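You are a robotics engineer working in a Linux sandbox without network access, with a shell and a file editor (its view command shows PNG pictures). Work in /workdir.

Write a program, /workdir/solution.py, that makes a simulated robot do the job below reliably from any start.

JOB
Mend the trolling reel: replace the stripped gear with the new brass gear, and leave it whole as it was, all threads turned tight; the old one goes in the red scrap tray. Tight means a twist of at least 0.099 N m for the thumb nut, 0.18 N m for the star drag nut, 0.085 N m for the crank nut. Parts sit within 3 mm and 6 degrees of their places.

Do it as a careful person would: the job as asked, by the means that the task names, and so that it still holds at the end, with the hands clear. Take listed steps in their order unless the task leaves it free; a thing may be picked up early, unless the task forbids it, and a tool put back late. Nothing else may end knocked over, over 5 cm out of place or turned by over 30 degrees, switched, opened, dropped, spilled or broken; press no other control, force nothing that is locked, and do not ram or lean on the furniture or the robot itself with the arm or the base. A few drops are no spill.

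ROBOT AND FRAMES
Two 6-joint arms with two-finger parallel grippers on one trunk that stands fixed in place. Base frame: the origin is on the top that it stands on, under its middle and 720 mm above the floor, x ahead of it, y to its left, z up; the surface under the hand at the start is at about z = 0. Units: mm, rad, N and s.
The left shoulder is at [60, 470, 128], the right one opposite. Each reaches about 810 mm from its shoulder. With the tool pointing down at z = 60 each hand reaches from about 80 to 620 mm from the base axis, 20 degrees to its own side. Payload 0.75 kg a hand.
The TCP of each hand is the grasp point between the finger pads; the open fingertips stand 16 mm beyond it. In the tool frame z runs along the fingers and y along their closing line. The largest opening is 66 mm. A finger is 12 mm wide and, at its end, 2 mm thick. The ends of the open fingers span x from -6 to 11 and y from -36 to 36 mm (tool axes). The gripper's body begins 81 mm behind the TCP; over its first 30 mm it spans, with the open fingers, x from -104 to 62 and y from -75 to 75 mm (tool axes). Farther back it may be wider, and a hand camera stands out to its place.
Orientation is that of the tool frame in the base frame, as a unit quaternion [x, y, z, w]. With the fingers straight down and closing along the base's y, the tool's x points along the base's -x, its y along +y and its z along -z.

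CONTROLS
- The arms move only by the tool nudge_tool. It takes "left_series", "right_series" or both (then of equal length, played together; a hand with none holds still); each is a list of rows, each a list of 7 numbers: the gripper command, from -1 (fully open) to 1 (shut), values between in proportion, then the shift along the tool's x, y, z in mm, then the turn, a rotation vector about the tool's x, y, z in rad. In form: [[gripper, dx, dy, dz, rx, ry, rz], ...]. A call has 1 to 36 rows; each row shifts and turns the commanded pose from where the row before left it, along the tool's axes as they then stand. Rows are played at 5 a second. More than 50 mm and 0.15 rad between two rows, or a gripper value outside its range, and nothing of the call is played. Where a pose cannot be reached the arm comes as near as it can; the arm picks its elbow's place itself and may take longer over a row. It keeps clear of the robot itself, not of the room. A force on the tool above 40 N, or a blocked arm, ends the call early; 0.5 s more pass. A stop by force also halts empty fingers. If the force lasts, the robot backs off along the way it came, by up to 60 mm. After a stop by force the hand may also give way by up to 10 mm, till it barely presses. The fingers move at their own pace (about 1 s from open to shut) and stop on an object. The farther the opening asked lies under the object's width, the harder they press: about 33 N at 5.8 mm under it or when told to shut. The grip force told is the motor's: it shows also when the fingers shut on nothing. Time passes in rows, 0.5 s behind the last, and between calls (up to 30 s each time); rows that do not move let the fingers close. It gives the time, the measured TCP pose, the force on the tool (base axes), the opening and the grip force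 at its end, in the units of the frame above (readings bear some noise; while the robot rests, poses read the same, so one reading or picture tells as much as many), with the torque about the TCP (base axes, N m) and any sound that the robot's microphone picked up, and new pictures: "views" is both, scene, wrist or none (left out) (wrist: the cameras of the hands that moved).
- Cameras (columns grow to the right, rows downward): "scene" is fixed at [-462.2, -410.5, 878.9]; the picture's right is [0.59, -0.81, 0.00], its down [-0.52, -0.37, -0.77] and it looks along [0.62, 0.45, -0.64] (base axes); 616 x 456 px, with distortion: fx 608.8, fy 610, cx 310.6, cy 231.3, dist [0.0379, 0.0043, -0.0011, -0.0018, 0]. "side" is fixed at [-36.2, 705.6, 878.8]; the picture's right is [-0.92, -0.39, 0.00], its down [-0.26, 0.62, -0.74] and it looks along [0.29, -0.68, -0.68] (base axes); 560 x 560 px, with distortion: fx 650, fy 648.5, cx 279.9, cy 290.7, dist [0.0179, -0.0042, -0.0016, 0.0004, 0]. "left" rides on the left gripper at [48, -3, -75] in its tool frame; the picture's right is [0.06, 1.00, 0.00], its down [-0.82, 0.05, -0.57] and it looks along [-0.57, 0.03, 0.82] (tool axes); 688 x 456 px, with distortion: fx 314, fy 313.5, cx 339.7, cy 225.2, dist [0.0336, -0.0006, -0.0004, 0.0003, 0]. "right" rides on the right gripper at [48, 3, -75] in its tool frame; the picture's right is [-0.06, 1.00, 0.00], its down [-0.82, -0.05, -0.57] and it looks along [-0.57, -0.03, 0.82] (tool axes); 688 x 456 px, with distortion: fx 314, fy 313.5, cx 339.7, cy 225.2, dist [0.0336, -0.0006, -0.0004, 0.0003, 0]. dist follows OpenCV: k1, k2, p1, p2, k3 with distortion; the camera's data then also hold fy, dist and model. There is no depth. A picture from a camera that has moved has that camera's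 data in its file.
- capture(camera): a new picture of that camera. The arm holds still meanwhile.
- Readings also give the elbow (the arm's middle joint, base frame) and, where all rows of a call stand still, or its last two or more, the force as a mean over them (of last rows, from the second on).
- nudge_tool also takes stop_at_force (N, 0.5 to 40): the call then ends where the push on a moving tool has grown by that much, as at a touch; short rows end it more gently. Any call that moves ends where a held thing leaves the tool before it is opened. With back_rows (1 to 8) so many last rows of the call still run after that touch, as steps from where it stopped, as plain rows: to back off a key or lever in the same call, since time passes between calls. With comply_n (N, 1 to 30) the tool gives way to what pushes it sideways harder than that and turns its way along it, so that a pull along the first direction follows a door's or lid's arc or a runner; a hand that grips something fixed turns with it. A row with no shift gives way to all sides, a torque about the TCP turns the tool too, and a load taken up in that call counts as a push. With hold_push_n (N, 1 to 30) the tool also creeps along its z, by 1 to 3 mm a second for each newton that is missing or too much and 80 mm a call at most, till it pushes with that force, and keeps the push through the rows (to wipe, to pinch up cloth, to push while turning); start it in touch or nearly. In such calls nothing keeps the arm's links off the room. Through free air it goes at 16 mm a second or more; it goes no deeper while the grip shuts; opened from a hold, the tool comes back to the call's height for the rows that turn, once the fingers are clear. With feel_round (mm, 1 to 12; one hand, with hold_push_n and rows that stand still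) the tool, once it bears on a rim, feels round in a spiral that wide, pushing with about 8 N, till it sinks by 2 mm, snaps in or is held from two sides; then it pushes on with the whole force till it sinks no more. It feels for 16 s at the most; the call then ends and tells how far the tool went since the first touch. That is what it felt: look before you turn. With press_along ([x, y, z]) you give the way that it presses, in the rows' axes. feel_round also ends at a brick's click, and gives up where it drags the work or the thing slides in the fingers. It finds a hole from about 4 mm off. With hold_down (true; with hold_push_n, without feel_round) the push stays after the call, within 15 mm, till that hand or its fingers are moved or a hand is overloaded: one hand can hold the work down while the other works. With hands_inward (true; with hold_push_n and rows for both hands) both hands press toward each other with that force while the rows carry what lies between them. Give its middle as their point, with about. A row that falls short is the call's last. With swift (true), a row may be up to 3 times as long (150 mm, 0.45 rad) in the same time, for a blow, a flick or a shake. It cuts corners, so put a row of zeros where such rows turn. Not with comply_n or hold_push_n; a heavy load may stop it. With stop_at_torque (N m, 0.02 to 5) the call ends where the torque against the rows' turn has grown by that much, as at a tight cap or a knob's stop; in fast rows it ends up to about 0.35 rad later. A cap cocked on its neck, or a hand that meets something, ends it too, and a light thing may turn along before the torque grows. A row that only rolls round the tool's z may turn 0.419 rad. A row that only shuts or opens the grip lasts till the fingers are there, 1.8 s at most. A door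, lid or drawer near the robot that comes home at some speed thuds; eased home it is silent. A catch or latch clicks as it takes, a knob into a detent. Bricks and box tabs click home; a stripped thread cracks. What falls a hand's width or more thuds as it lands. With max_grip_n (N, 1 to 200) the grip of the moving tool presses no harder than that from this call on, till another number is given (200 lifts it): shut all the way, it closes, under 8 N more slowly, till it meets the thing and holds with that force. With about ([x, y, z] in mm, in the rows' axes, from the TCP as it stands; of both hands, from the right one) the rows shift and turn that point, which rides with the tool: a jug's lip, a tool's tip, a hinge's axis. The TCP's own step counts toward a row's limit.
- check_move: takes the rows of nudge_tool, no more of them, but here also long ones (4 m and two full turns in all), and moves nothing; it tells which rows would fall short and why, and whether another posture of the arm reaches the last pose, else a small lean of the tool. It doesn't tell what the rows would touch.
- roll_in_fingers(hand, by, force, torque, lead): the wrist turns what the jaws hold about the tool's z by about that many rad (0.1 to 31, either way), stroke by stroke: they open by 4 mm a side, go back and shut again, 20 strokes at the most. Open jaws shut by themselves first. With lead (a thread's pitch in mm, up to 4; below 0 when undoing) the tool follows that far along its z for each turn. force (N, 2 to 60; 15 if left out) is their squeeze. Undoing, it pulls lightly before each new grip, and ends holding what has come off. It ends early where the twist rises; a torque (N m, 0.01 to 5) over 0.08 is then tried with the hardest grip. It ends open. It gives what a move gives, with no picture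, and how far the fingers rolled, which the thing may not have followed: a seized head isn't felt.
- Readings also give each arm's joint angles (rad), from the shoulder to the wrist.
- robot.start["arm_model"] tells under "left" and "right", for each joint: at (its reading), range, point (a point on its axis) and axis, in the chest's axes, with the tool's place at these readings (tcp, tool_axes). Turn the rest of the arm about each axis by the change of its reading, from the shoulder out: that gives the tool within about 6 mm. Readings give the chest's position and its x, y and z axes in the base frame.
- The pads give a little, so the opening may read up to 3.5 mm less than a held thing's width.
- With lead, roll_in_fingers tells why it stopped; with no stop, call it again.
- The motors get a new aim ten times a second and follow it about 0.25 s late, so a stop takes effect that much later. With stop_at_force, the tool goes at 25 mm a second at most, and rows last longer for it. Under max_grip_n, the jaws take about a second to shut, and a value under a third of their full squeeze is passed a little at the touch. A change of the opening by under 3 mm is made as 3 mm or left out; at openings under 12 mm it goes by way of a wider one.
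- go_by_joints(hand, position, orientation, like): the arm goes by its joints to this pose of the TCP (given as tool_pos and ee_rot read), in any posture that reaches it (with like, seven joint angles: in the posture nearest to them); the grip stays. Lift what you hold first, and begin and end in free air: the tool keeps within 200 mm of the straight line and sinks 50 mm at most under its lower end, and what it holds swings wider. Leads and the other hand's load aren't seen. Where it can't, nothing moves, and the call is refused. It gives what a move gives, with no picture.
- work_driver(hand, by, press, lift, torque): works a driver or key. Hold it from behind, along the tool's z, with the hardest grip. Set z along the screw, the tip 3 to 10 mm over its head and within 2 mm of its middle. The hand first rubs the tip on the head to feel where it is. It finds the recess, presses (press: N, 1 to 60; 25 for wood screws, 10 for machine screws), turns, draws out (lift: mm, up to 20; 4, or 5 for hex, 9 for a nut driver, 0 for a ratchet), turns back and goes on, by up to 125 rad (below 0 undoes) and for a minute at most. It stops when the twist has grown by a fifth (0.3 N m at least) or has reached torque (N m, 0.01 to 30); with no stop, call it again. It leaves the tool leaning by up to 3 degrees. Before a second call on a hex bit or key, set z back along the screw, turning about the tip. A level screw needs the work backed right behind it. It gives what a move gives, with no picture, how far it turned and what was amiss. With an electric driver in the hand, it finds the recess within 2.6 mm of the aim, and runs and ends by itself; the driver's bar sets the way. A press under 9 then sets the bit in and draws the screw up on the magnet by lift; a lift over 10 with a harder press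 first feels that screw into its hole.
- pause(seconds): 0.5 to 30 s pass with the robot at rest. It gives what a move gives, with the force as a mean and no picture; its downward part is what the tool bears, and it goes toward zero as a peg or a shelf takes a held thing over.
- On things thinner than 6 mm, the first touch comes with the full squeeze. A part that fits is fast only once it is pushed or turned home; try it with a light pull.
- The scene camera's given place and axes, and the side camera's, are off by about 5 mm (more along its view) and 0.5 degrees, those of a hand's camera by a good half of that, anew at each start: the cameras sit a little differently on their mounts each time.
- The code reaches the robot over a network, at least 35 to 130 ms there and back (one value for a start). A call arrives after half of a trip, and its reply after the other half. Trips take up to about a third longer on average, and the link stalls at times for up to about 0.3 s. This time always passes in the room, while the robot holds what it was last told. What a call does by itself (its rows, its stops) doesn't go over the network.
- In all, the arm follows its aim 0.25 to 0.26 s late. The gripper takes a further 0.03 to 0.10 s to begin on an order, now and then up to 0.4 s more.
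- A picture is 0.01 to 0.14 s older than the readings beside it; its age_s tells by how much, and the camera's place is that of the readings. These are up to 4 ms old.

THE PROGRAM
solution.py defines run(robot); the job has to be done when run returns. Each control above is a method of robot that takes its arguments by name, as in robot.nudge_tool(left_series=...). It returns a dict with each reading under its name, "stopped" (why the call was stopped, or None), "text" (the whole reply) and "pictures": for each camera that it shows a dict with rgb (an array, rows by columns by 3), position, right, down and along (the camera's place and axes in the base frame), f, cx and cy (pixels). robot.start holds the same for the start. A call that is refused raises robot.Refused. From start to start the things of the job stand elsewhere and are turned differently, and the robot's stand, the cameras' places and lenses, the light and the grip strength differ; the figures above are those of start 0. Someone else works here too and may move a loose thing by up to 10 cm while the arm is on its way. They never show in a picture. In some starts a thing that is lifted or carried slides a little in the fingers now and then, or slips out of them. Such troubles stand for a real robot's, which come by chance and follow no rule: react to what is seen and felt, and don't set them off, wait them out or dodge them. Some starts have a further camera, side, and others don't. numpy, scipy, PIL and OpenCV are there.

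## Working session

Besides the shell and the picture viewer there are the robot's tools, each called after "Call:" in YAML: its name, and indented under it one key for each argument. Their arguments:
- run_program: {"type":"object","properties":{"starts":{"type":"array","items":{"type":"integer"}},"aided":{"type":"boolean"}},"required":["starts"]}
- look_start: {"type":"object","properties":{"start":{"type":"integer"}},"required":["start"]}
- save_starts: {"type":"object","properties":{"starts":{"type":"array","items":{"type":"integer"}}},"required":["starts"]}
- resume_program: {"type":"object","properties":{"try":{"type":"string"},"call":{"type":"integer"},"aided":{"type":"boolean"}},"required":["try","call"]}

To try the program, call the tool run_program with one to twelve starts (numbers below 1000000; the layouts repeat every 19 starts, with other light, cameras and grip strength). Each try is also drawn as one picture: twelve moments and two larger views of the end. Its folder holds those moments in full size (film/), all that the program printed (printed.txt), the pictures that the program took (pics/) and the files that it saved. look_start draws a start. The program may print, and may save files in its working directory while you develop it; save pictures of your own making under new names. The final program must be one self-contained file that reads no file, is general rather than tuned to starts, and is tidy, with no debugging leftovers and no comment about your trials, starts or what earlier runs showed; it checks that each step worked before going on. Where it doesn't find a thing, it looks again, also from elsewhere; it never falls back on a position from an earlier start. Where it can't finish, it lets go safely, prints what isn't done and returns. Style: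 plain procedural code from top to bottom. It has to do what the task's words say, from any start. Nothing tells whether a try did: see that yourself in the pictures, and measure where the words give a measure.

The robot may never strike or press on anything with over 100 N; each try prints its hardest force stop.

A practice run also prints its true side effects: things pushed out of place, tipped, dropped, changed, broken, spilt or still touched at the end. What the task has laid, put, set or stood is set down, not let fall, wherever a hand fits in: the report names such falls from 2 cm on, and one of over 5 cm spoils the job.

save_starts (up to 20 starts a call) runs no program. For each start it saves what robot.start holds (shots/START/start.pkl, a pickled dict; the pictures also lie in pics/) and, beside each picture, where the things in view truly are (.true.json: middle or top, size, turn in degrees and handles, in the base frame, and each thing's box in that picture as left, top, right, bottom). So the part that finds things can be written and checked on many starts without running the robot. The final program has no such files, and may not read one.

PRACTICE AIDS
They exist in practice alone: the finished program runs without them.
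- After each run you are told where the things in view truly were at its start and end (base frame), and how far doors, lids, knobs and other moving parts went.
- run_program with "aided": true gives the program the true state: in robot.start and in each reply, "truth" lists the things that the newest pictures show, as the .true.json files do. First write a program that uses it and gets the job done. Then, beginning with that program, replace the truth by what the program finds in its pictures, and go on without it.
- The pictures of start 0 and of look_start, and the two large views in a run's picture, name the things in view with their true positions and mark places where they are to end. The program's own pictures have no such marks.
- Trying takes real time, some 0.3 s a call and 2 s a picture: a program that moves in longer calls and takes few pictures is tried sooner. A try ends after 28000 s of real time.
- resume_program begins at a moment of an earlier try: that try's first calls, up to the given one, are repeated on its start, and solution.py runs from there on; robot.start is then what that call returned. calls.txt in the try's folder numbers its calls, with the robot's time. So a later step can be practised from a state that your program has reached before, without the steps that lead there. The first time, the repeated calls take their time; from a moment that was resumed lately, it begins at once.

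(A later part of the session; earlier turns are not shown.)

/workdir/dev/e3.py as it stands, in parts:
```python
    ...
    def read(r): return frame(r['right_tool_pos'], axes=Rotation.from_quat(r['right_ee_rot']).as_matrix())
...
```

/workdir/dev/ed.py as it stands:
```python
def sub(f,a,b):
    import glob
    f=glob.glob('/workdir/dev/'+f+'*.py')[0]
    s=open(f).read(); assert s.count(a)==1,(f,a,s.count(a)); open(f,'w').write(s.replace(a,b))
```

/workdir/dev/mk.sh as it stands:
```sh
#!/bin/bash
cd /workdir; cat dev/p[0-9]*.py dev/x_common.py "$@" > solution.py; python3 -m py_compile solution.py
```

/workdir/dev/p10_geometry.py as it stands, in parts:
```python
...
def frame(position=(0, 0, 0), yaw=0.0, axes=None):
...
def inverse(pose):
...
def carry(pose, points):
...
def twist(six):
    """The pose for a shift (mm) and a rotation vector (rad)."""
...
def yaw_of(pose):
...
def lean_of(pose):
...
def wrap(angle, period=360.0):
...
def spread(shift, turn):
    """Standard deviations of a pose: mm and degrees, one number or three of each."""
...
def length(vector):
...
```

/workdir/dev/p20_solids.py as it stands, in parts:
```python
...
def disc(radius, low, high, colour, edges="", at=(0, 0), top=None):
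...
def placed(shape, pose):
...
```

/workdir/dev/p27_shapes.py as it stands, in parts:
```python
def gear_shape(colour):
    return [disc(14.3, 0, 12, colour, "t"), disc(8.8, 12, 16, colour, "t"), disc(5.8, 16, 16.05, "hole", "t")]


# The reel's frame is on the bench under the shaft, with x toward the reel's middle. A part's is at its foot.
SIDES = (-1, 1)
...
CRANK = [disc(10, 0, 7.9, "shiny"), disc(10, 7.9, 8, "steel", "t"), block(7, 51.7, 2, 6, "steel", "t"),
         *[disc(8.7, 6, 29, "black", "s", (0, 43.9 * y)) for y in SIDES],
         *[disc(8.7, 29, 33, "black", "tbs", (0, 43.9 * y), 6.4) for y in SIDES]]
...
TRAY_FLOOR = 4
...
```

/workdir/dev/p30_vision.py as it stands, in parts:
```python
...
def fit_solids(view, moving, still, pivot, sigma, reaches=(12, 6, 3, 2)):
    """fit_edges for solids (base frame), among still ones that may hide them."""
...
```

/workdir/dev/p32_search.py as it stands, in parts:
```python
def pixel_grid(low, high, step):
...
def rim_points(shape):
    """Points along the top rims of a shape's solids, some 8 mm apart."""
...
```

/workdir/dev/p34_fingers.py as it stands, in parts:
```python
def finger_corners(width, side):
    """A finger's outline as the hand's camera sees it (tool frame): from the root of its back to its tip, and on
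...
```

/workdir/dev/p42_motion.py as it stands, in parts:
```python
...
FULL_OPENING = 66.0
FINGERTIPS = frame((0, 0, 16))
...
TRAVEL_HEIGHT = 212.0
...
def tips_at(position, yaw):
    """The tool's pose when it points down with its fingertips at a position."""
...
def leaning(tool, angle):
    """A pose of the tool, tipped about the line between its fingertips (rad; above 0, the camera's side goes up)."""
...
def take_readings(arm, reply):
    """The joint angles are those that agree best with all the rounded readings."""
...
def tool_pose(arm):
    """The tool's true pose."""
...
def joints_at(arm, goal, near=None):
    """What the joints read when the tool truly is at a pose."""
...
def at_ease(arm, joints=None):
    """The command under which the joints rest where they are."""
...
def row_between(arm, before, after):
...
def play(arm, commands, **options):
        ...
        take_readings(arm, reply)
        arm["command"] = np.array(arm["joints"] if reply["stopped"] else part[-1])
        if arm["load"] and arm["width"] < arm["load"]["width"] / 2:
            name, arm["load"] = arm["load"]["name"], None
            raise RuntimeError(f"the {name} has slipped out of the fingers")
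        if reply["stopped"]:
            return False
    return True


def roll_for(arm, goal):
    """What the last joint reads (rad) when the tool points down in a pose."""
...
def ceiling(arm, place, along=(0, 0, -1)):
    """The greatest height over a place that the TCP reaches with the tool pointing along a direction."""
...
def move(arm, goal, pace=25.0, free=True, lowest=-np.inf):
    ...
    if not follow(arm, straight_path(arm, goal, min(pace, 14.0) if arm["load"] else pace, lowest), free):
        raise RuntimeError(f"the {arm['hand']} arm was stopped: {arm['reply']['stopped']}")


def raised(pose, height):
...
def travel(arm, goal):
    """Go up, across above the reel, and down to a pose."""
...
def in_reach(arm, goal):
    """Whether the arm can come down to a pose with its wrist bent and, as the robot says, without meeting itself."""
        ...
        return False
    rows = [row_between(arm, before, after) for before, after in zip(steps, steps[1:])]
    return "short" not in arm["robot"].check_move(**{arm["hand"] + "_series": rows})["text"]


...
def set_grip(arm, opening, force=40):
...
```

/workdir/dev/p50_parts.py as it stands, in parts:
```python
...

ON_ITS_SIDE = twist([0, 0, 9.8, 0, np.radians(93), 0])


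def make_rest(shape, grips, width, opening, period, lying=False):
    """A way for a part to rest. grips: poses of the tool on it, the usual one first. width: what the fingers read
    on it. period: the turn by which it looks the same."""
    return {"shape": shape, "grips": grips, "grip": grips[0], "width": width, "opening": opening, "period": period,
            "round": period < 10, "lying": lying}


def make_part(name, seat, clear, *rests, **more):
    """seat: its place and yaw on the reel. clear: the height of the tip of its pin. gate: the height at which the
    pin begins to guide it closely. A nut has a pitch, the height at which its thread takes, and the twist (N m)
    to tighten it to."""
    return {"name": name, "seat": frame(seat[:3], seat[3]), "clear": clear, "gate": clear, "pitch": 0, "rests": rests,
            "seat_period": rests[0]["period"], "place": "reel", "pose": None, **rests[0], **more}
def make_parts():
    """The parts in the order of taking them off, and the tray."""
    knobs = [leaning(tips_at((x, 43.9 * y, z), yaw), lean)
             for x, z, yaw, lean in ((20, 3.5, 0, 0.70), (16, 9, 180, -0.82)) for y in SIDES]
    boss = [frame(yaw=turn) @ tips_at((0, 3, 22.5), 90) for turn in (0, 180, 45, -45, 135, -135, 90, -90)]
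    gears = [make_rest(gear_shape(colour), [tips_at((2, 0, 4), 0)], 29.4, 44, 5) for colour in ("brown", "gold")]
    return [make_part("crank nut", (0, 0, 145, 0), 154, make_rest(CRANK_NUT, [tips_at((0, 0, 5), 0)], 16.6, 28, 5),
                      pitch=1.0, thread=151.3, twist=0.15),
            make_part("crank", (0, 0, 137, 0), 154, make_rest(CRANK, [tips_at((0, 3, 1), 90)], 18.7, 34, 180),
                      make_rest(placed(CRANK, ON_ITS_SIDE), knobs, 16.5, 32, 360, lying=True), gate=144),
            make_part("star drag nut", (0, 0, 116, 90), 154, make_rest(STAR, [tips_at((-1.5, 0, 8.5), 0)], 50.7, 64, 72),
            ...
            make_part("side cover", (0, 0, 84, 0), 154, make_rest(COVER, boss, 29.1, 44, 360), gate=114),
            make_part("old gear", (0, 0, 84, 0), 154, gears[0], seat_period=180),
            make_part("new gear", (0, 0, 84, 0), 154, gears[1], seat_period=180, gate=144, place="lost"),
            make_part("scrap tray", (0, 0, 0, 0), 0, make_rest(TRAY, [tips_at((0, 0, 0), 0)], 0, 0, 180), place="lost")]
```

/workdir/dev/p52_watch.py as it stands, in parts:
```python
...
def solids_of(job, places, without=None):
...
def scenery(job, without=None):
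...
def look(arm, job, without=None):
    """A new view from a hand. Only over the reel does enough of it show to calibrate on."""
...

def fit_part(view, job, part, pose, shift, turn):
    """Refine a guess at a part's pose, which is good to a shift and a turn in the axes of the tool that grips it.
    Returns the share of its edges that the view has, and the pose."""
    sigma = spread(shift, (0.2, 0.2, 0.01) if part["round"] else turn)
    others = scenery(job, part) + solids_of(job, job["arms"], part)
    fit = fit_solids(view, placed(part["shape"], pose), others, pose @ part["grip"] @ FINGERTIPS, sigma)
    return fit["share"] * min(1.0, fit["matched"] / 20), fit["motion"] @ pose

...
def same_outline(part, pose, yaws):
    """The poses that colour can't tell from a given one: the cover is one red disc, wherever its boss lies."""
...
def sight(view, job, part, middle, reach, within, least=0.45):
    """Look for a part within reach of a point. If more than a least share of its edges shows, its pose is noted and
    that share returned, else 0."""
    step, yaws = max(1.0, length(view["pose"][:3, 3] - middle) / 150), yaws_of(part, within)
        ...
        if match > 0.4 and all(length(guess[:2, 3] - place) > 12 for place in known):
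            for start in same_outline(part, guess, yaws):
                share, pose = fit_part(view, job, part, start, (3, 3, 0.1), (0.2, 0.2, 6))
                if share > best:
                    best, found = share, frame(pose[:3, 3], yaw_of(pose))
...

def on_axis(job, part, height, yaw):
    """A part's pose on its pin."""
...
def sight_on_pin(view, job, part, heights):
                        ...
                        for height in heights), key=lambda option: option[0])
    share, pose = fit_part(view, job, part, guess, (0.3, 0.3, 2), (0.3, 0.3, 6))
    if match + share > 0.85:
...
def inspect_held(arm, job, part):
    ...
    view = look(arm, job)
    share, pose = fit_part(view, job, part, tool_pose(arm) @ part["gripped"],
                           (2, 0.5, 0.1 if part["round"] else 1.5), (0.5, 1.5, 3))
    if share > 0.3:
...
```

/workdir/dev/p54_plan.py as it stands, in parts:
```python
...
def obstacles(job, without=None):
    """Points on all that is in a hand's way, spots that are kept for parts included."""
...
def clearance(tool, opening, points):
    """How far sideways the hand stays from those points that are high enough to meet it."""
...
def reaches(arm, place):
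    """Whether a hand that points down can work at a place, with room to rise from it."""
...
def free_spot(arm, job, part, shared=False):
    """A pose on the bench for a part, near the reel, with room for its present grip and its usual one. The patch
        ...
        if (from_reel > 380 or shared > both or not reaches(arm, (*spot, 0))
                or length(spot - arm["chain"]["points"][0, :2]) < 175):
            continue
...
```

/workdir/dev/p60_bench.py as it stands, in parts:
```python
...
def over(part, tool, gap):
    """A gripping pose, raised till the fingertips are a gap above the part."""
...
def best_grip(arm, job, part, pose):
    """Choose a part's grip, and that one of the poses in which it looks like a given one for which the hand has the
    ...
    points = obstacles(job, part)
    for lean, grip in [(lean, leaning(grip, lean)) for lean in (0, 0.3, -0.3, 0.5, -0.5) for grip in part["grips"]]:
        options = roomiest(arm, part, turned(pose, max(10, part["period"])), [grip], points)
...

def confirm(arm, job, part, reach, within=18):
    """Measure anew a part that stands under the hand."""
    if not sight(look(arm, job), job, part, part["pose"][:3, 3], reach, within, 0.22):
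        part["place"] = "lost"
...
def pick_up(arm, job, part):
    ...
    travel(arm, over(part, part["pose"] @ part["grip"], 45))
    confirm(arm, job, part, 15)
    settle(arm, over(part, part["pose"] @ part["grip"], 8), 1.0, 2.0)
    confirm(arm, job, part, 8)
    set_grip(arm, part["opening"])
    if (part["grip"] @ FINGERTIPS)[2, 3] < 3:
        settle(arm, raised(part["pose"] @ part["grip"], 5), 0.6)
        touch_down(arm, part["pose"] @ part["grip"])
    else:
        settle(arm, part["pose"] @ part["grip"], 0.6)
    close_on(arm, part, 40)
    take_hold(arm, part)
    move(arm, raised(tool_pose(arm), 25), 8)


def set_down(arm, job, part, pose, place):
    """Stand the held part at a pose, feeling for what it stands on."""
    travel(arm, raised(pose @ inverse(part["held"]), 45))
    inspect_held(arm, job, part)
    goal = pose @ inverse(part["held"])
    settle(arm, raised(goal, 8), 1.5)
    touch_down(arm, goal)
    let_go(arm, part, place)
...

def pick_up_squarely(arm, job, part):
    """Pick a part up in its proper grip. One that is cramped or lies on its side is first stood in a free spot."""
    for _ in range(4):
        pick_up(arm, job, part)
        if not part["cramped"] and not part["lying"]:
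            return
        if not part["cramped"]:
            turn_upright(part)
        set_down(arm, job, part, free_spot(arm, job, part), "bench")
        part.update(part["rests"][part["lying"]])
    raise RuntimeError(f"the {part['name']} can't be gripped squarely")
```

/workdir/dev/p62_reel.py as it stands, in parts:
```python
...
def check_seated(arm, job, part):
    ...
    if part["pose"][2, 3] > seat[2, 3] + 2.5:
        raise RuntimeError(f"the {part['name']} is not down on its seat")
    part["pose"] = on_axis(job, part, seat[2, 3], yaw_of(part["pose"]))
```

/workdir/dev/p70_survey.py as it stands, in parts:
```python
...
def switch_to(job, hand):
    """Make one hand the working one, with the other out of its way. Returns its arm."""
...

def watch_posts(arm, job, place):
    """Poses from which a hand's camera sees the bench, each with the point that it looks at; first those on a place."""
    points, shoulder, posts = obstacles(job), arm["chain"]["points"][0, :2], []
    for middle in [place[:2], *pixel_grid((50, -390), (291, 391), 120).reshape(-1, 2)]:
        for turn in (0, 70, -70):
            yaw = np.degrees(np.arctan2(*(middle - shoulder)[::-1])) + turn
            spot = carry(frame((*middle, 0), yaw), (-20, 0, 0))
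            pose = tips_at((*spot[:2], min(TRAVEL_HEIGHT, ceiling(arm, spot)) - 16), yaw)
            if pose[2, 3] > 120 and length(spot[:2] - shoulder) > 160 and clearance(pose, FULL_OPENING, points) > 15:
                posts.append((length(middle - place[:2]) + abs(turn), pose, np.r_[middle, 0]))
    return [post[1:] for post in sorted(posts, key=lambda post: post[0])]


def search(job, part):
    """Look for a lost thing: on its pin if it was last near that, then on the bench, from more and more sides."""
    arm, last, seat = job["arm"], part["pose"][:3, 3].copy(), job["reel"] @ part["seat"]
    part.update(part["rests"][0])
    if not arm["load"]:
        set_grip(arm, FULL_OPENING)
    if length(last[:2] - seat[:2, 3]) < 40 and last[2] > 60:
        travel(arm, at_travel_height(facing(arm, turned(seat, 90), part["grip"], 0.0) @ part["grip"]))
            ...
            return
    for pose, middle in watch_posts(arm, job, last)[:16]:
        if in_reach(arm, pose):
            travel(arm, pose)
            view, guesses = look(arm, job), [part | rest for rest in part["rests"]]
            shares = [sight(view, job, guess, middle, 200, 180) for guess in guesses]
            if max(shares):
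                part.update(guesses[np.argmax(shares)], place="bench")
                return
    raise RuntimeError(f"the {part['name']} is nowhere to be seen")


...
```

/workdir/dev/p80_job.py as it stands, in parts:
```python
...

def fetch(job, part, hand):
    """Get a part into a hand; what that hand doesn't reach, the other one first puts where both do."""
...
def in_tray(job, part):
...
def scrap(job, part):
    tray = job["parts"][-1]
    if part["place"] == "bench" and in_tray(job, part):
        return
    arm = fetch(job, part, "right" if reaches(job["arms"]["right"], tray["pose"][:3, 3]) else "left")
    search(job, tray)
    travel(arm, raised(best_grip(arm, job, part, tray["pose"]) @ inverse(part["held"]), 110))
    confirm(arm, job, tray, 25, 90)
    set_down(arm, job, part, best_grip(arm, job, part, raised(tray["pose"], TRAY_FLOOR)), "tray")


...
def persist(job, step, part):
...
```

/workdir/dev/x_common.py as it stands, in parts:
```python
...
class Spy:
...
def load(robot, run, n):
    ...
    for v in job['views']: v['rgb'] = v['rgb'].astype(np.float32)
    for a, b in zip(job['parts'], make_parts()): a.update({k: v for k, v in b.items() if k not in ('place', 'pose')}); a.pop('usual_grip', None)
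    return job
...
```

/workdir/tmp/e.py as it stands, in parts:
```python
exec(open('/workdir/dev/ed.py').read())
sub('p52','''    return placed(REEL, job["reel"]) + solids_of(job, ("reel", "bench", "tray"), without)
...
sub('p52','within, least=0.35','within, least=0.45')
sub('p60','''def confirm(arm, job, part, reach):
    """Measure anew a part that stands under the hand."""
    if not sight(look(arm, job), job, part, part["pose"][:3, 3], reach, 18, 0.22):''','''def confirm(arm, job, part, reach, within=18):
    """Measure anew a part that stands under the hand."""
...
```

```bash
cd /workdir && python3 - <<'EOF'
exec(open('/workdir/dev/ed.py').read())
sub('p27', '''def gear_shape(colour):
    return [disc(14.3, 0, 12, colour, "t"), disc(8.8, 12, 16, colour, "t"), disc(5.8, 16, 16.05, "hole", "t")]


# The reel's''', '''# The reel's''')
sub('p50', '''ON_ITS_SIDE = twist([0, 0, 9.8, 0, np.radians(93), 0])


def make_rest(shape, grips, width, opening, period, lying=False):
    """A way for a part to rest. grips: poses of the tool on it, the usual one first. width: what the fingers read
    on it. period: the turn by which it looks the same."""
    return {"shape": shape, "grips": grips, "grip": grips[0], "width": width, "opening": opening, "period": period,
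            "round": period < 10, "lying": lying}


def make_part(name, seat, clear, *rests, **more):
    """seat: its place and yaw on the reel. clear: the height of the tip of its pin. gate: the height at which the
    pin begins to guide it closely. A nut has a pitch, the height at which its thread takes, and the twist (N m)
    to tighten it to."""
    return''', '''UPRIGHT = np.eye(4)
ON_ITS_SIDE = twist([0, 0, 9.8, 0, np.radians(93), 0])
ON_ITS_RIM = twist([-6, 0, 14.8, 0, np.pi / 2, 0])
UPSIDE_DOWN = twist([0, 0, 16, 0, np.pi, 0])


def make_rest(shape, grips, width, opening, period, stance=UPRIGHT):
    """A way for a part to rest. grips: poses of the tool on it, the usual one first. width: what the fingers read
    on it. period: the turn by which it looks the same. stance: how it is tipped over."""
    return {"shape": shape, "grips": grips, "grip": grips[0], "width": width, "opening": opening, "period": period,
            "round": period < 10, "stance": stance}


def gear_rests(colour):
    upright = [disc(14.3, 0, 12, colour, "t"), disc(8.8, 12, 16, colour, "t"), disc(5.8, 16, 16.05, "hole", "t")]
    on_rim = placed([disc(14.6, 0, 12, colour, "tb"), disc(8.8, 12, 16, colour, "ts")], ON_ITS_RIM)
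    upside_down = [disc(8.8, 0, 4, colour), disc(14.3, 4, 16, colour, "t"), disc(4.8, 16, 16.05, "hole", "t")]
    return [make_rest(upright, [tips_at((2, 0, 4), 0)], 29.4, 44, 5),
            make_rest(on_rim, [leaning(tips_at((2, 0, 10.6), 0), 0.78), leaning(tips_at((-0.8, 0, 13.5), 180), -0.84)],
                      29.4, 44, 360, ON_ITS_RIM),
            make_rest(upside_down, [leaning(tips_at((-1.2, 0, 6.2), 0), 0.73)], 29.4, 44, 5, UPSIDE_DOWN)]


def crank_rests():
    knobs = [leaning(tips_at((x, 43.9 * y, z), yaw), lean)
             for x, z, yaw, lean in ((20, 3.5, 0, 0.70), (16, 9, 180, -0.82)) for y in SIDES]
    return [make_rest(CRANK, [tips_at((0, 3, 1), 90)], 18.7, 34, 180),
            make_rest(placed(CRANK, ON_ITS_SIDE), knobs, 16.5, 32, 360, ON_ITS_SIDE)]


def make_part(name, seat, clear, *rests, **more):
    """seat: its place and yaw on the reel. clear: the height of the tip of its pin. gate: the height at which the
    pin begins to guide it closely. Each of its rests is one tumble further from upright. A nut has a pitch, the
    height at which its thread takes, and the twist (N m) to tighten it to."""
    rests = [rest | {"tumbles": count} for count, rest in enumerate(rests)]
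    return''')
sub('p50', '''    knobs = [leaning(tips_at((x, 43.9 * y, z), yaw), lean)
             for x, z, yaw, lean in ((20, 3.5, 0, 0.70), (16, 9, 180, -0.82)) for y in SIDES]
    boss =''', '''    boss =''')
sub('p50', '''    gears = [make_rest(gear_shape(colour), [tips_at((2, 0, 4), 0)], 29.4, 44, 5) for colour in ("brown", "gold")]
''', '')
sub('p50', '''make_rest(CRANK, [tips_at((0, 3, 1), 90)], 18.7, 34, 180),
                      make_rest(placed(CRANK, ON_ITS_SIDE), knobs, 16.5, 32, 360, lying=True), gate=144),''', '''*crank_rests(), gate=144),''')
sub('p50', '154, gears[0], seat', '154, *gear_rests("brown"), seat')
sub('p50', '154, gears[1], seat', '154, *gear_rests("gold"), seat')

sub('p52', '''def fit_part(view, job, part, pose, shift, turn):
    """Refine a guess at a part's pose, which is good to a shift and a turn in the axes of the tool that grips it.
    Returns the share of its edges that the view has, and the pose."""
    sigma = spread(shift, (0.2, 0.2, 0.01) if part["round"] else turn)
    others = scenery(job, part) + solids_of(job, job["arms"], part)
    fit = fit_solids(view, placed(part["shape"], pose), others, pose @ part["grip"] @ FINGERTIPS, sigma)
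''', '''def fit_part(view, job, part, pose, pivot, shift, turn):
    """Refine a guess at a part's pose, which is good to a shift and a turn about a pivot. Returns the share of its
    edges that the view has, and the pose."""
    sigma = spread(shift, (0.2, 0.2, 0.01) if part["round"] else turn)
    others = scenery(job, part) + solids_of(job, job["arms"], part)
    fit = fit_solids(view, placed(part["shape"], pose), others, pivot, sigma)
''')
sub('p52', '''    """Look for a part within reach of a point. If more than a least share of its edges shows, its pose is noted and
    that share returned, else 0."""''', '''    """Look for a part within reach of a point. If more than a least share of its edges shows, its pose is noted and
    that share returned, else 0. A close match of a round part's colours counts for some edges."""''')
sub('p52', '''            for start in same_outline(part, guess, yaws):
                share, pose = fit_part(view, job, part, start, (3, 3, 0.1), (0.2, 0.2, 6))
                if share > best:''', '''            fits = [fit_part(view, job, part, start, start, (3, 3, 0.1), (0.2, 0.2, 6))
                    for start in same_outline(part, guess, yaws)]
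            for share, pose in fits + [(match - 0.52, guess)] * part["round"]:
                if share > best:''')
sub('p52', '''def on_axis(''', '''def identify(view, job, part, middle, reach):
    """sight, for a part that may have tumbled: its rest is noted too. In doubt it is upright."""
    guesses = [part | rest for rest in part["rests"]]
    merits = [(sight(view, job, guess, middle, reach, 180) or -1.0) + 0.2 * (not guess["tumbles"]) for guess in guesses]
    if max(merits) > 0:
        part.update(guesses[np.argmax(merits)])
    return max(merits) > 0


def on_axis(''')
sub('p52', 'fit_part(view, job, part, guess, (0.3, 0.3, 2)', 'fit_part(view, job, part, guess, guess, (0.3, 0.3, 2)')
sub('p52', 'tool_pose(arm) @ part["gripped"],\n', 'tool_pose(arm) @ part["gripped"], tool_pose(arm) @ FINGERTIPS,\n')

sub('p54', '[0, :2]) < 175):', '[0, :2]) < 200):')

sub('p60', 'for lean in (0, 0.3, -0.3, 0.5, -0.5) for grip', 'for lean in (0, 0.3, -0.3, 0.5, -0.5, 0.7, -0.7) for grip')
sub('p60', '''    if (part["grip"] @ FINGERTIPS)[2, 3] < 3:
''', '''    if carry(part["grip"], finger_corners(0, 1))[:, 2].min() < 2:
''')
sub('p60', '''    confirm(arm, job, part, 15)


def turn_upright(part):
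    """Take a held part that lay on its side as an upright one, gripped aslant."""
    grip, held = inverse(ON_ITS_SIDE) @ part["grip"], part["held"] @ ON_ITS_SIDE
    part.update(part["rests"][0], grip=grip, held=held, gripped=held, width=part["width"])


def pick_up_squarely(arm, job, part):
    """Pick a part up in its proper grip. One that is cramped or lies on its side is first stood in a free spot."""
    for _ in range(4):
        pick_up(arm, job, part)
        if not part["cramped"] and not part["lying"]:
            return
        if not part["cramped"]:
            turn_upright(part)
        set_down(arm, job, part, free_spot(arm, job, part), "bench")
        part.update(part["rests"][part["lying"]])
    raise RuntimeError(f"the {part['name']} can't be gripped squarely")
''', '''    part.update(part["rests"][part["tumbles"]])
    confirm(arm, job, part, 15)


def turn_over(part):
    """Take a held part as one that is a tumble nearer to upright, with the hand leaning the other way."""
    rest = part["rests"][part["tumbles"] - 1]
    tip = part["stance"] @ inverse(rest["stance"])
    held = part["held"] @ tip
    part.update(rest, grip=inverse(tip) @ part["grip"], held=held, gripped=held, width=part["width"])
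''')

sub('p62', '''        raise RuntimeError(f"the {part['name']} is not down on its seat")
''', '''        raise RuntimeError(f"the {part['name']} is not down on its seat")
    if not (part["pitch"] or part["round"]) and abs(wrap(yaw_of(part["pose"]) - yaw_of(seat), part["period"])) > 4.5:
        raise RuntimeError(f"the {part['name']} sits askew")
''')

sub('p70', '''def watch_posts(arm, job, place):
    """Poses from which a hand's camera sees the bench, each with the point that it looks at; first those on a place."""
    points, shoulder, posts = obstacles(job), arm["chain"]["points"][0, :2], []
    for middle in [place[:2], *pixel_grid((50, -390), (291, 391), 120).reshape(-1, 2)]:
        for turn in (0, 70, -70):
            yaw = np.degrees(np.arctan2(*(middle - shoulder)[::-1])) + turn
            spot = carry(frame((*middle, 0), yaw), (-20, 0, 0))
            pose = tips_at((*spot[:2], min(TRAVEL_HEIGHT, ceiling(arm, spot)) - 16), yaw)
            if pose[2, 3] > 120 and length(spot[:2] - shoulder) > 160 and clearance(pose, FULL_OPENING, points) > 15:
                posts.append((length(middle - place[:2]) + abs(turn), pose, np.r_[middle, 0]))
    return [post[1:] for post in sorted(posts, key=lambda post: post[0])]
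''', '''def watch_posts(arm, job, places, height):
    """Poses from which a hand's camera sees places on the bench, each with its place; the nearer to the first place,
    the sooner."""
    points, shoulder, posts = obstacles(job), arm["chain"]["points"][0, :2], []
    for place in places:
        for turn in (0, 70, -70):
            yaw = np.degrees(np.arctan2(*(place - shoulder)[::-1])) + turn
            spot = carry(frame((*place, 0), yaw), (-20, 0, 0))
            pose = tips_at((*spot[:2], min(height, ceiling(arm, spot)) - 16), yaw)
            if (ceiling(arm, spot) > 120 and length(spot[:2] - shoulder) > 160
                    and clearance(pose, FULL_OPENING, points) > 15):
                posts.append((length(place - places[0]) + abs(turn), pose, np.r_[place, 0]))
    return [post[1:] for post in sorted(posts, key=lambda post: post[0])]


def spot_from(arm, job, part, posts, reach):
    """Go from one watch post to the next till a part is identified. False if it never is."""
    for pose, middle in posts:
        if in_reach(arm, pose):
            travel(arm, pose)
            if identify(look(arm, job), job, part, middle, reach):
                return True
    return False
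''')
sub('p70', '''    """Look for a lost thing: on its pin if it was last near that, then on the bench, from more and more sides."""''',
 '''    """Look for a thing: on its pin if it was last near that, then on the bench, from more and more sides. One that
    can tumble is then looked at from close by."""''')
sub('p70', '''    part.update(part["rests"][0])
    if not arm["load"]:
        set_grip(arm, FULL_OPENING)
''', '''    part.update(part["rests"][0], place="lost")
    set_grip(arm, FULL_OPENING)
''')
sub('p70', '''    for pose, middle in watch_posts(arm, job, last)[:16]:
        if in_reach(arm, pose):
            travel(arm, pose)
            view, guesses = look(arm, job), [part | rest for rest in part["rests"]]
            shares = [sight(view, job, guess, middle, 200, 180) for guess in guesses]
            if max(shares):
                part.update(guesses[np.argmax(shares)], place="bench")
                return
    raise RuntimeError(f"the {part['name']} is nowhere to be seen")
''', '''    places = [last[:2], *pixel_grid((50, -390), (291, 391), 120).reshape(-1, 2)]
    if not spot_from(arm, job, part, watch_posts(arm, job, places, TRAVEL_HEIGHT)[:16], 200):
        raise RuntimeError(f"the {part['name']} is nowhere to be seen")
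    if len(part["rests"]) > 1:
        spot_from(arm, job, part, watch_posts(arm, job, [part["pose"][:2, 3]], 95), 25)
    part["place"] = "bench"
''')

sub('p80', '''def fetch(job, part, hand):''', '''def pick_up_squarely(arm, job, part):
    """Pick a part up in its proper grip. One that is cramped is first put in a free spot, one that has tumbled is
    turned back step by step."""
    for _ in range(6):
        pick_up(arm, job, part)
        if not part["cramped"] and not part["tumbles"]:
            return
        if not part["cramped"]:
            turn_over(part)
        set_down(arm, job, part, free_spot(arm, job, part), "bench")
        search(job, part)
    raise RuntimeError(f"the {part['name']} can't be gripped squarely")


def fetch(job, part, hand):''')
sub('p80', '''    if part["place"] == "bench" and in_tray(job, part):
        return
    arm = fetch(job, part, "right" if reaches(job["arms"]["right"], tray["pose"][:3, 3]) else "left")
    search(job, tray)
    travel(arm, raised(best_grip(arm, job, part, tray["pose"]) @ inverse(part["held"]), 110))
    confirm(arm, job, tray, 25, 90)
    set_down(arm, job, part, best_grip(arm, job, part, raised(tray["pose"], TRAY_FLOOR)), "tray")
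''', '''    arm = switch_to(job, "right" if reaches(job["arms"]["right"], tray["pose"][:3, 3]) else "left")
    search(job, tray)
    if in_tray(job, part):
        return
    fetch(job, part, arm["hand"])
    travel(arm, raised(best_grip(arm, job, part, tray["pose"]) @ inverse(part["held"]), 110))
    confirm(arm, job, tray, 25)
    set_down(arm, job, part, best_grip(arm, job, part, raised(tray["pose"], TRAY_FLOOR)), "tray")
    search(job, tray)
    if not in_tray(job, part):
        raise RuntimeError(f"the {part['name']} is not in the tray")
''')
sub('p60', '''def confirm(arm, job, part, reach, within=18):
    """Measure anew a part that stands under the hand."""
    if not sight(look(arm, job), job, part, part["pose"][:3, 3], reach, within, 0.22):''', '''def confirm(arm, job, part, reach):
    """Measure anew a part that stands under the hand."""
    if not sight(look(arm, job), job, part, part["pose"][:3, 3], reach, 18, 0.22):''')

sub('p42', '''    rows = [row_between(arm, before, after) for before, after in zip(steps, steps[1:])]
    return "short"''', '''    rows = [[-1.0, *row_between(arm, before, after)[1:]] for before, after in zip(steps, steps[1:])]
    return "short"''')
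sub('p42', '''        arm["command"] = np.array(arm["joints"] if reply["stopped"] else part[-1])
''', '''        arm["stopped"] = reply["stopped"] or ("out of reach" if "out of reach" in reply["text"] else None)
        arm["command"] = np.array(arm["joints"] if arm["stopped"] else part[-1])
''')
sub('p42', '''        if reply["stopped"]:
            return False''', '''        if arm["stopped"]:
            return False''')
sub('p42', "was stopped: {arm['reply']['stopped']}", "was stopped: {arm['stopped']}")
EOF
sed -i "s/a.pop('usual_grip', None)/a.pop('lying', None)/" dev/x_common.py
cat > dev/e20.py <<'EOF'

wrapped('best_grip', lambda r, n, arm, job, part, pose: log('   best_grip', n, ps(r), 'lean %.0f' % lean_of(part['grip']), part['cramped']))
wrapped('sight', lambda r, n, view, job, part, *a, **k: log('   sight', part['name'], part['tumbles'], '%.2f' % r, ps(part['pose'])))
def resumed(robot, run, ck, n):
    job = load(robot, run, ck); SPY[0].n = n; arm = job['arm'] = job['arms']['right']
    for a in job['arms'].values(): take_readings(a, robot.start); a['command'] = at_ease(a); a['grip'] = 1 - 2 * a['width'] / 66
    return job, arm
EOF
cat > dev/e21.py <<'EOF'
def run(robot):
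    try:
        job, arm = resumed(robot, '038_start101', 496, 519); gear = job['parts'][7]
        gear['place'] = 'lost'
        persist(job, refit, gear)
    except Exception: log(traceback.format_exc()); _print(traceback.format_exc()[-300:])
EOF
dev/mk.sh dev/e20.py dev/e21.py; python3 dev/undef.py
```

```text
undefined []
unused ['snap']
```

Call:
resume_program:
  try: "038_start101"
  call: 519
  aided: true

```text
start 101: the program ran to its end; ended at 1171 s after 146 calls; force stops 0; side effects: none; picture: runs/039_start101/film.png
truly, at the start (base frame, mm): new brass gear middle [10.0, -143.0, 8.0], turned 8.0 degrees; reel side cover middle [125.0, -110.0, 100.0], turned -90.0 degrees; reel crank middle [105.0, -110.0, 154.0], turned -90.0 degrees; thumb nut middle [133.0, -79.0, 113.0], turned -90.0 degrees; thumb nut middle [133.0, -141.0, 113.0], turned -90.0 degrees; star drag nut middle [105.0, -112.0, 123.0], turned -90.0 degrees; crank nut middle [105.0, -110.0, 153.0], turned -90.0 degrees; red scrap tray top [166.0, 118.0, 4.0], turned -114.0 degrees; rod handle leaflet middle [444.0, 630.0, 133.0], turned -90.0 degrees; reel leaflet middle [481.0, -161.0, 133.0], turned -99.0 degrees; reel seat middle [176.0, 765.0, 36.0], turned -74.0 degrees
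truly, at the end (base frame, mm): new brass gear middle [38.0, -93.0, 8.0], turned 171.0 degrees; reel side cover middle [289.0, -157.0, 16.0], turned -90.0 degrees; reel crank middle [43.0, -231.0, 17.0], turned -30.0 degrees; thumb nut middle [194.0, -292.0, 9.0], turned -97.0 degrees; thumb nut middle [150.0, -259.0, 9.0], turned -123.0 degrees; star drag nut middle [284.0, -55.0, 7.0], turned -120.0 degrees; crank nut middle [193.0, -233.0, 8.0], turned -146.0 degrees; stripped gear middle [165.0, 114.0, 12.0], turned -115.0 degrees; red scrap tray top [166.0, 118.0, 4.0], turned -114.0 degrees; rod handle leaflet middle [444.0, 630.0, 133.0], turned -90.0 degrees; red scrap tray middle [166.0, 118.0, 13.0], turned -114.0 degrees; reel leaflet middle [481.0, -161.0, 133.0], turned -99.0 degrees
532 Trouble: the new gear does not stand where it should.
551 Trouble: the right hand has no room for the new gear.
570 Trouble: the right hand has no room for the new gear.
589 Trouble: the right hand has no room for the new gear.
608 Trouble: the right hand has no room for the new gear.
627 Trouble: the right hand has no room for the new gear.
646 Trouble: the right hand has no room for the new gear.
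665 Trouble: the right hand has no room for the new gear.
 persist(job, refit, gear)
    ~~~~~~~^^^^^^^^^^^^^^^^^^
  File "solution.py", line 1686, in g
    r = f(*a, **k); after(r, SPY[0].n - n, *a, **k); return r
  File "solution.py", line 1616, in persist
    raise RuntimeError(f"giving up on the {part['name']}")
RuntimeError: giving up on the new gear
```

```bash
cd /workdir && awk '$1>=519 && $1<=552' runs/039_start101/log.txt | grep -v "settle\|  cal \|fit [a-z ]* 0\.[012]" | cut -c1-230 | sed 's/right hand would fall short//; s/the arm would meet/meet/; s/  */ /g'
```

```text
519 > search new gear
523 locate [(0.86, [12.0, -145.0], 0), (0.06, [106.0, -153.0], 0)]
523 fit new gear 0.49 27 [ 10.7 -143.8 0. ] yaw -0.0 lean 0.0 by [-1. 1.3 0. ] 
523 sight new gear 0 0.49 [ 10.7 -143.8 0. ] yaw -0.0 lean 0.0
523 locate [(0.67, [12.0, -149.0], -78), (0.07, [12.0, -124.0], -18)]
523 fit new gear 0.44 27 [ 11.3 -147.2 -0. ] yaw -77.9 lean 0.0 by [-0.4 1.8 -0. ] 
523 sight new gear 1 0.00 [ 12. -150.7 0. ] yaw -0.0 lean 0.0
523 locate [(0.9, [12.0, -145.0], 0), (0.06, [117.0, -66.0], 0)]
523 fit new gear 0.83 34 [ 10.9 -145.1 0. ] yaw -0.0 lean 0.0 by [-0.9 0. 0. ] 
523 sight new gear 2 0.83 [ 10.9 -145.1 0. ] yaw -0.0 lean 0.0
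526 locate [(0.83, [11.0, -144.0], 0), (0.14, [31.0, -144.0], 0)]
526 fit new gear 0.37 37 [ 10.6 -143.9 0. ] yaw -0.0 lean 0.0 by [0.1 0.3 0. ] 
526 sight new gear 0 0.00 [ 10.9 -145.1 0. ] yaw -0.0 lean 0.0
526 locate [(0.7, [11.0, -150.0], -90), (0.24, [12.0, -129.0], -36)]
526 fit new gear 0.30 32 [ 10.8 -146.6 0. ] yaw -89.2 lean 0.0 by [0.2 3.5 0. ] 
526 sight new gear 1 0.00 [ 10.9 -145.1 0. ] yaw -0.0 lean 0.0
526 locate [(0.9, [11.0, -147.0], 0), (0.13, [11.0, -127.0], 0)]
526 fit new gear 0.83 58 [ 10.7 -145. 0. ] yaw 0.0 lean 0.0 by [0.1 1.6 0. ] 
526 sight new gear 2 0.83 [ 10.7 -145. 0. ] yaw 0.0 lean 0.0
526 < search 7 bench [ 10.7 -145. 0. ] yaw 0.0 lean 0.0
526 > pick_up new gear right
527 best_grip 1 [ 10.7 -145. 0. ] yaw 160.0 lean 0.0 lean 42 False
532 locate [(0.0, [13.0, -131.0], 160), (0.0, [-3.0, -155.0], 160)]
532 sight new gear 2 0.00 [ 10.7 -145. 0. ] yaw 160.0 lean 0.0
532 !!! Trouble: the new gear does not stand where it should.
532 > free_hand
535 < free_hand 3
535 > search new gear
539 locate [(0.83, [40.0, -100.0], 160), (0.06, [102.0, -149.0], 160)]
539 fit new gear 0.49 26 [ 40.9 -98.5 0. ] yaw 160.0 lean 0.0 by [1.3 1.9 0. ] T [38.0, -93.0] z0.0 yaw 171.0 tilt 180
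539 sight new gear 0 0.49 [ 40.9 -98.5 0. ] yaw 160.0 lean 0.0
539 locate [(0.72, [42.0, -106.0], -74), (0.13, [40.0, -81.0], -14)]
539 fit new gear 0.43 26 [ 39.9 -102.6 0. ] yaw -70.0 lean 0.0 by [-1.7 3.7 0. ] T [38.0, -93.0] z0.0 yaw 171.0 tilt 180
539 sight new gear 1 0.00 [ 10.7 -145. 0. ] yaw 160.0 lean 0.0
539 locate [(0.9, [40.0, -102.0], 160), (0.06, [-110.0, -93.0], 160)]
539 fit new gear 0.87 34 [ 40.5 -100.4 0. ] yaw 160.0 lean 0.0 by [0.9 2.1 0. ] T [38.0, -93.0] z0.0 yaw 171.0 tilt 180
539 sight new gear 2 0.87 [ 40.5 -100.4 0. ] yaw 160.0 lean 0.0
539 < search 4 bench [ 40.5 -100.4 0. ] yaw 160.0 lean 0.0
539 > pick_up new gear right
540 # check_move : row 3, 4 (row 3: meet the robot's body; short by 4.0 mm and 0.07 rad; no clear posture reaches the last pose from here)
541 # check_move : row 4 (row 4: meet the robot's body; short by 30.0 mm and 0.0 rad; no clear posture reaches the last pose from here)
542 # check_move : row 4 (row 4: meet the robot's body; short by 32.0 mm and 0.0 rad; no clear posture reaches the last pose from here)
543 # check_move : row 4 (row 4: meet the robot's body; short by 29.0 mm and 0.0 rad; no clear posture reaches the last pose from here)
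544 # check_move : row 4 (row 4: meet the robot's body; short by 124.0 mm and 0.017 rad; no clear posture reaches the last pose from here)
545 # check_move : row 4 (row 4: meet the robot's body; short by 25.0 mm and 0.0 rad; no clear posture reaches the last pose from here)
546 # check_move : row 4 (row 4: meet the robot's body; short by 27.0 mm and 0.0 rad; no clear posture reaches the last pose from here; it does with the tool turned by [0.436, -0.227, 0.
547 # check_move : row 4 (row 4: meet the robot's body; short by 107.0 mm and 0.017 rad; no clear posture reaches the last pose from here)
548 # check_move : row 4 (row 4: meet the robot's body; short by 23.0 mm and 0.0 rad; no clear posture reaches the last pose from here; it does with the tool turned by [0.401, 0.244, 0.2
549 # check_move : row 4 (row 4: meet the robot's body; short by 19.0 mm and 0.0 rad; no clear posture reaches the last pose from here; it does with the tool turned by [0.471, 0.192, 0.1
550 # check_move : row 4 (row 4: meet the robot's body; short by 20.0 mm and 0.0 rad; no clear posture reaches the last pose from here; it does with the tool turned by [0.489, 0.105, 0.1
551 # check_move : row 4 (row 4: meet the robot's body; short by 20.0 mm and 0.0 rad; no clear posture reaches the last pose from here; it does with the tool turned by [0.419, 0.262, 0.1
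551 !!! Trouble: the right hand has no room for the new gear.
551 > free_hand
```

```bash
cd /workdir && cat > tmp/t.py <<'EOF'
exec(open('/workdir/dev/dv.py').read())
job,_=pickle.load(open('/workdir/runs/038_start101/ck_496.pkl','rb'))
for a,b in zip(job['parts'],make_parts()): a.update({k:x for k,x in b.items() if k not in('place','pose')})
arm=job['arms']['right'];g=job['parts'][7];g['pose']=frame((40.5,-100.4,0));pts=obstacles(job,g)
print(job['reel'][:2,3],[(p['name'],p['pose'][:2,3].round()) for p in job['parts']])
def parts(tool,opening):
    x,y,z=carry(inverse(tool),pts).T
    boxes = ((-17, 14, opening / 2 + 11, 24), (-35, 22, opening / 2 + 25, -1), (0, 72, 24, -57), (-104, 62, 75, -73))
    return [np.maximum(np.maximum(back - x, x - front), abs(y) - side)[z < bottom].min(initial=99.0) for back, front, side, bottom in boxes]
for lean in (0.73,-0.73):
    print('lean',lean)
    for yaw in range(-180,180,15):
        T=g['pose']@frame(yaw=yaw)@leaning(tips_at((-1.2,0,6.2),0),lean);c=parts(T,44)
        if min(c[2:])>-15: print('  ',yaw,np.round(c),'roll %.1f'%roll_for(arm,T), 'hand at',carry(T,(0,0,-100)).round())
EOF
python3 tmp/t.py
```

```text
[ 106. -118.] [('crank nut', array([ 194., -241.])), ('crank', array([  45., -239.])), ('star drag nut', array([286., -60.])), ('thumb nut', array([ 151., -267.])), ('thumb nut', array([ 195., -300.])), ('side cover', array([ 270., -165.])), ('old gear', array([166., 106.])), ('new gear', array([  40., -100.])), ('scrap tray', array([166., 110.]))]
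lean 0.73
   -180 [21.  7. 35. 10.] roll -1.5 hand at [ -36. -100.   93.]
   -165 [ 2. 14. 67. 99.] roll -1.7 hand at [ -33. -120.   93.]
   -150 [-1. 15. 51. 99.] roll -2.0 hand at [ -25. -138.   93.]
lean -0.73
   0 [21.  7. 37. 20.] roll 1.7 hand at [ -38. -100.   93.]
   15 [ 2. 14. 99. 99.] roll 1.4 hand at [ -35. -121.   93.]
   30 [-2. 14. 51. 99.] roll 1.1 hand at [ -28. -140.   93.]
   45 [-5. 10. 26. -3.] roll 0.9 hand at [ -15. -156.   93.]
   60 [-6. -4. -3. -2.] roll 0.6 hand at [   1. -168.   93.]
   75 [ -7. -11.  -7. -12.] roll 0.3 hand at [  20. -176.   93.]
```

```bash
cd /workdir && cat > dev/e22.py <<'EOF'
def run(robot):
    try:
        job, arm = resumed(robot, '038_start101', 496, 519); gear = job['parts'][7]
        post = rim_points([disc(46, 0, 50, 'x')] + [disc(32, 0, z, 'x', '', (-8, 0)) for z in range(70, 300, 20)])
        R = []
        for place in ((40, -100), (-10, -110), (75, -30)):
            for lean in (0, 0.3, -0.3, 0.73, -0.73):
                row = []
                for yaw in range(-180, 180, 20):
                    T = frame((*place, 0), yaw) @ leaning(tips_at((0, 0, 5), 0), lean)
                    c = clearance(T, 66, post)
                    if abs(roll_for(arm, T)) > 2.9 or c < -40: row.append('   .'); continue
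                    ok = in_reach(arm, T); row.append('%3d%s' % (c, '+' if ok else '-'))
                _print(place, '%5.2f' % lean, ' '.join(row), file=LOG)
    except Exception: log(traceback.format_exc()); _print(traceback.format_exc()[-300:])
EOF
dev/mk.sh dev/e20.py dev/e22.py
```

```text
(no output)
```

Call:
resume_program:
  try: "038_start101"
  call: 519
  aided: false

```text
start 101: the program ran to its end; ended at 1100 s after 184 calls; force stops 0; side effects: none; picture: runs/040_start101/film.png
truly, at the start (base frame, mm): new brass gear middle [10.0, -143.0, 8.0], turned 8.0 degrees; reel side cover middle [125.0, -110.0, 100.0], turned -90.0 degrees; reel crank middle [105.0, -110.0, 154.0], turned -90.0 degrees; thumb nut middle [133.0, -79.0, 113.0], turned -90.0 degrees; thumb nut middle [133.0, -141.0, 113.0], turned -90.0 degrees; star drag nut middle [105.0, -112.0, 123.0], turned -90.0 degrees; crank nut middle [105.0, -110.0, 153.0], turned -90.0 degrees; red scrap tray top [166.0, 118.0, 4.0], turned -114.0 degrees; rod handle leaflet middle [444.0, 630.0, 133.0], turned -90.0 degrees; reel leaflet middle [481.0, -161.0, 133.0], turned -99.0 degrees; reel seat middle [176.0, 765.0, 36.0], turned -74.0 degrees
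truly, at the end (base frame, mm):
```

```bash
cd /workdir && grep "^(" runs/040_start101/log.txt
```

```text
(40, -100)  0.00  -7-   3-   0- -12+  -3+    .   6+   4+ -10+  -7-   3-  -1- -15+ -33+ -29- -25- -34- -28+
(40, -100)  0.30  -7-   3+   0+   2+  21+    .  34+  25+  16+   0+   3+  -1- -15-    .    .    .    . -29-
(40, -100) -0.30  -7+   3-  -1- -15-    .    .    .    . -29-  -7-   3+   0+ -14+ -11+   4+   8+  -1+ -15+
(40, -100)  0.73  -7-   3+  11+  23+  49-    .  61+  52+  35+  13+   4+  -1- -32-    .    .    .    . -38-
(40, -100) -0.73   6+   3+  -1- -28-    .    .    .    . -29-  -7-   3+   4+  13+  46-  57-  58+  49+  32+
(-10, -110)  0.00   3+  -4+ -13+   2+   4+    .   0+ -13+  -2-   3+  -4+ -23+ -35+ -27- -28- -34- -21-  -2-
(-10, -110)  0.30   2+  -2+  13+  22+  32+    .  21+   5+  -2+   2+  -4- -23-    .    .    .    . -21-  -2-
(-10, -110) -0.30   2+  -4- -23-    .    .    .    . -21-  -2-   2+  -4+ -16+  -5+   6+   5+  -7+ -16+  -2+
(-10, -110)  0.73   7+  15+  40+  56+  86-    .  49-  22+  10+   6+  -4-    .    .    .    .    . -23-  -2-
(-10, -110) -0.73   3+  -4- -26-    .    .    .    . -23-  -2-   3+   5+  36+  53+  83-  58-  46-  12+   4+
(75, -30)  0.00    .    . -30- -23-    .    . -25- -13- -15- -12- -24- -28- -22- -24- -30-    .    .    .
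(75, -30)  0.30    .    . -30- -23-    .    .   2+   7+  12+   7+   3+ -14- -19- -24- -30-    .    .    .
(75, -30) -0.30 -18+ -29+ -29+ -22-    .    .    .    .    .    .    . -30- -23- -21- -29- -31+ -18+ -13-
(75, -30)  0.73    .    . -30- -16-    .    .  21+  38+  41+  37+  18+   3-  -8- -19- -30-    .    .    .
(75, -30) -0.73  34+   5+  -7- -17-    .    .    .    .    .    .    . -30- -22- -16-  -5-   8+  35+  38+
```

```bash
cd /workdir && cat > dev/t_room.py <<'EOF'
"""Monte Carlo: share of displaced parts for which no grip has room."""
exec(open('/workdir/dev/dv.py').read())
class Fake:
    def check_move(s,**k): return {'text':'ok'}
post=rim_points([disc(46,0,50,'x')]+[disc(32,0,z,'x','',(-8,0)) for z in range(70,300,20)])
_in=in_reach
def in_reach(arm,goal): return clearance(goal,66,post)>-8 and _in(arm,goal)
rng=np.random.default_rng(1);out={}
for f in sorted(glob.glob('/workdir/runs/038*/ck_*.pkl')):
    job,more=pickle.load(open(f,'rb'))
    if more[0]!='scrap': continue
    for a,b in zip(job['parts'],make_parts()): a.update({k:x for k,x in b.items() if k not in('place','pose')})
    arm=job['arms']['right'];arm['robot']=Fake();arm['joints']=joints_at(arm,tips_at((200,-250,200),60),np.array([1,0,0,0,1.5,0.]));arm['command']=arm['joints'].copy()
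    for i in (7,5,4,3,2,1,0):
        p=job['parts'][i];home=p['pose'].copy()
        for k,rest in enumerate(p['rests']):
            for _ in range(int(sys.argv[1])*(3 if i in(7,1) else 1)):
                p.update(rest)
                while 1:
                    a=rng.uniform(0,6.28);p['pose']=frame(home[:3,3]+rng.uniform(20,100)*np.array([np.cos(a),np.sin(a),0]),rng.uniform(0,360))
                    mine=rim_points(placed(p['shape'],p['pose']))[:,:2];o=obstacles(job,p);o=o[o[:,2]<60][:,:2]
                    d=np.linalg.norm(mine[:,None]-o[None],axis=2).min();c=carry(inverse(job['reel']),p['pose'][:3,3]);lf=carry(inverse(job['leaflet']),p['pose'][:3,3])
                    if d>8 and mine[:,0].min()>-50 and not(abs(c[0]-20)<60 and abs(c[1])<75) and length(p['pose'][:2,3])>50 and not(lf[0]>0 and abs(lf[1])<210) and reaches(arm,p['pose'][:3,3]) and all(length(q['pose'][:2,3]-p['pose'][:2,3])>40 for q in job['parts'] if q is not p): break
                def ok(j):
                    try: best_grip(arm,j,p,p['pose']);return 1+p['cramped']
                    except RuntimeError: return 0
                r=ok(job)
                if not r: r=3*bool(ok(dict(job,parts=[q for q in job['parts'] if q['place']=='reel' or q is job['parts'][-1]])))
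                if not r and len(sys.argv)>2: print(p['name'],k,p['pose'][:2,3].round(),round(yaw_of(p['pose'])),'reel',job['reel'][:2,3].round(),'leaflet',lf[0].round())
                out.setdefault((p['name'],k),[]).append(r)
        p.update(p['rests'][0],place='reel',pose=job['reel']@p['seat'])
for k,v in out.items(): print(k,len(v),'plain %.2f lean %.2f after clearing %.2f none %.2f'%tuple(np.mean(np.array(v)==x) for x in (1,2,3,0)))
EOF
time python3 dev/t_room.py 3
```

```text
('new gear', 0) 108 plain 0.93 lean 0.07 after clearing 0.00 none 0.00
('new gear', 1) 108 plain 0.13 lean 0.42 after clearing 0.09 none 0.36
('new gear', 2) 108 plain 0.65 lean 0.33 after clearing 0.01 none 0.01
('side cover', 0) 36 plain 1.00 lean 0.00 after clearing 0.00 none 0.00
('thumb nut', 0) 72 plain 0.96 lean 0.04 after clearing 0.00 none 0.00
('star drag nut', 0) 36 plain 1.00 lean 0.00 after clearing 0.00 none 0.00
('crank', 0) 108 plain 0.90 lean 0.08 after clearing 0.00 none 0.02
('crank', 1) 108 plain 0.71 lean 0.25 after clearing 0.00 none 0.04
('crank nut', 0) 36 plain 0.97 lean 0.03 after clearing 0.00 none 0.00
real	0m29.164s
user	0m24.875s
sys	0m1.172s
```

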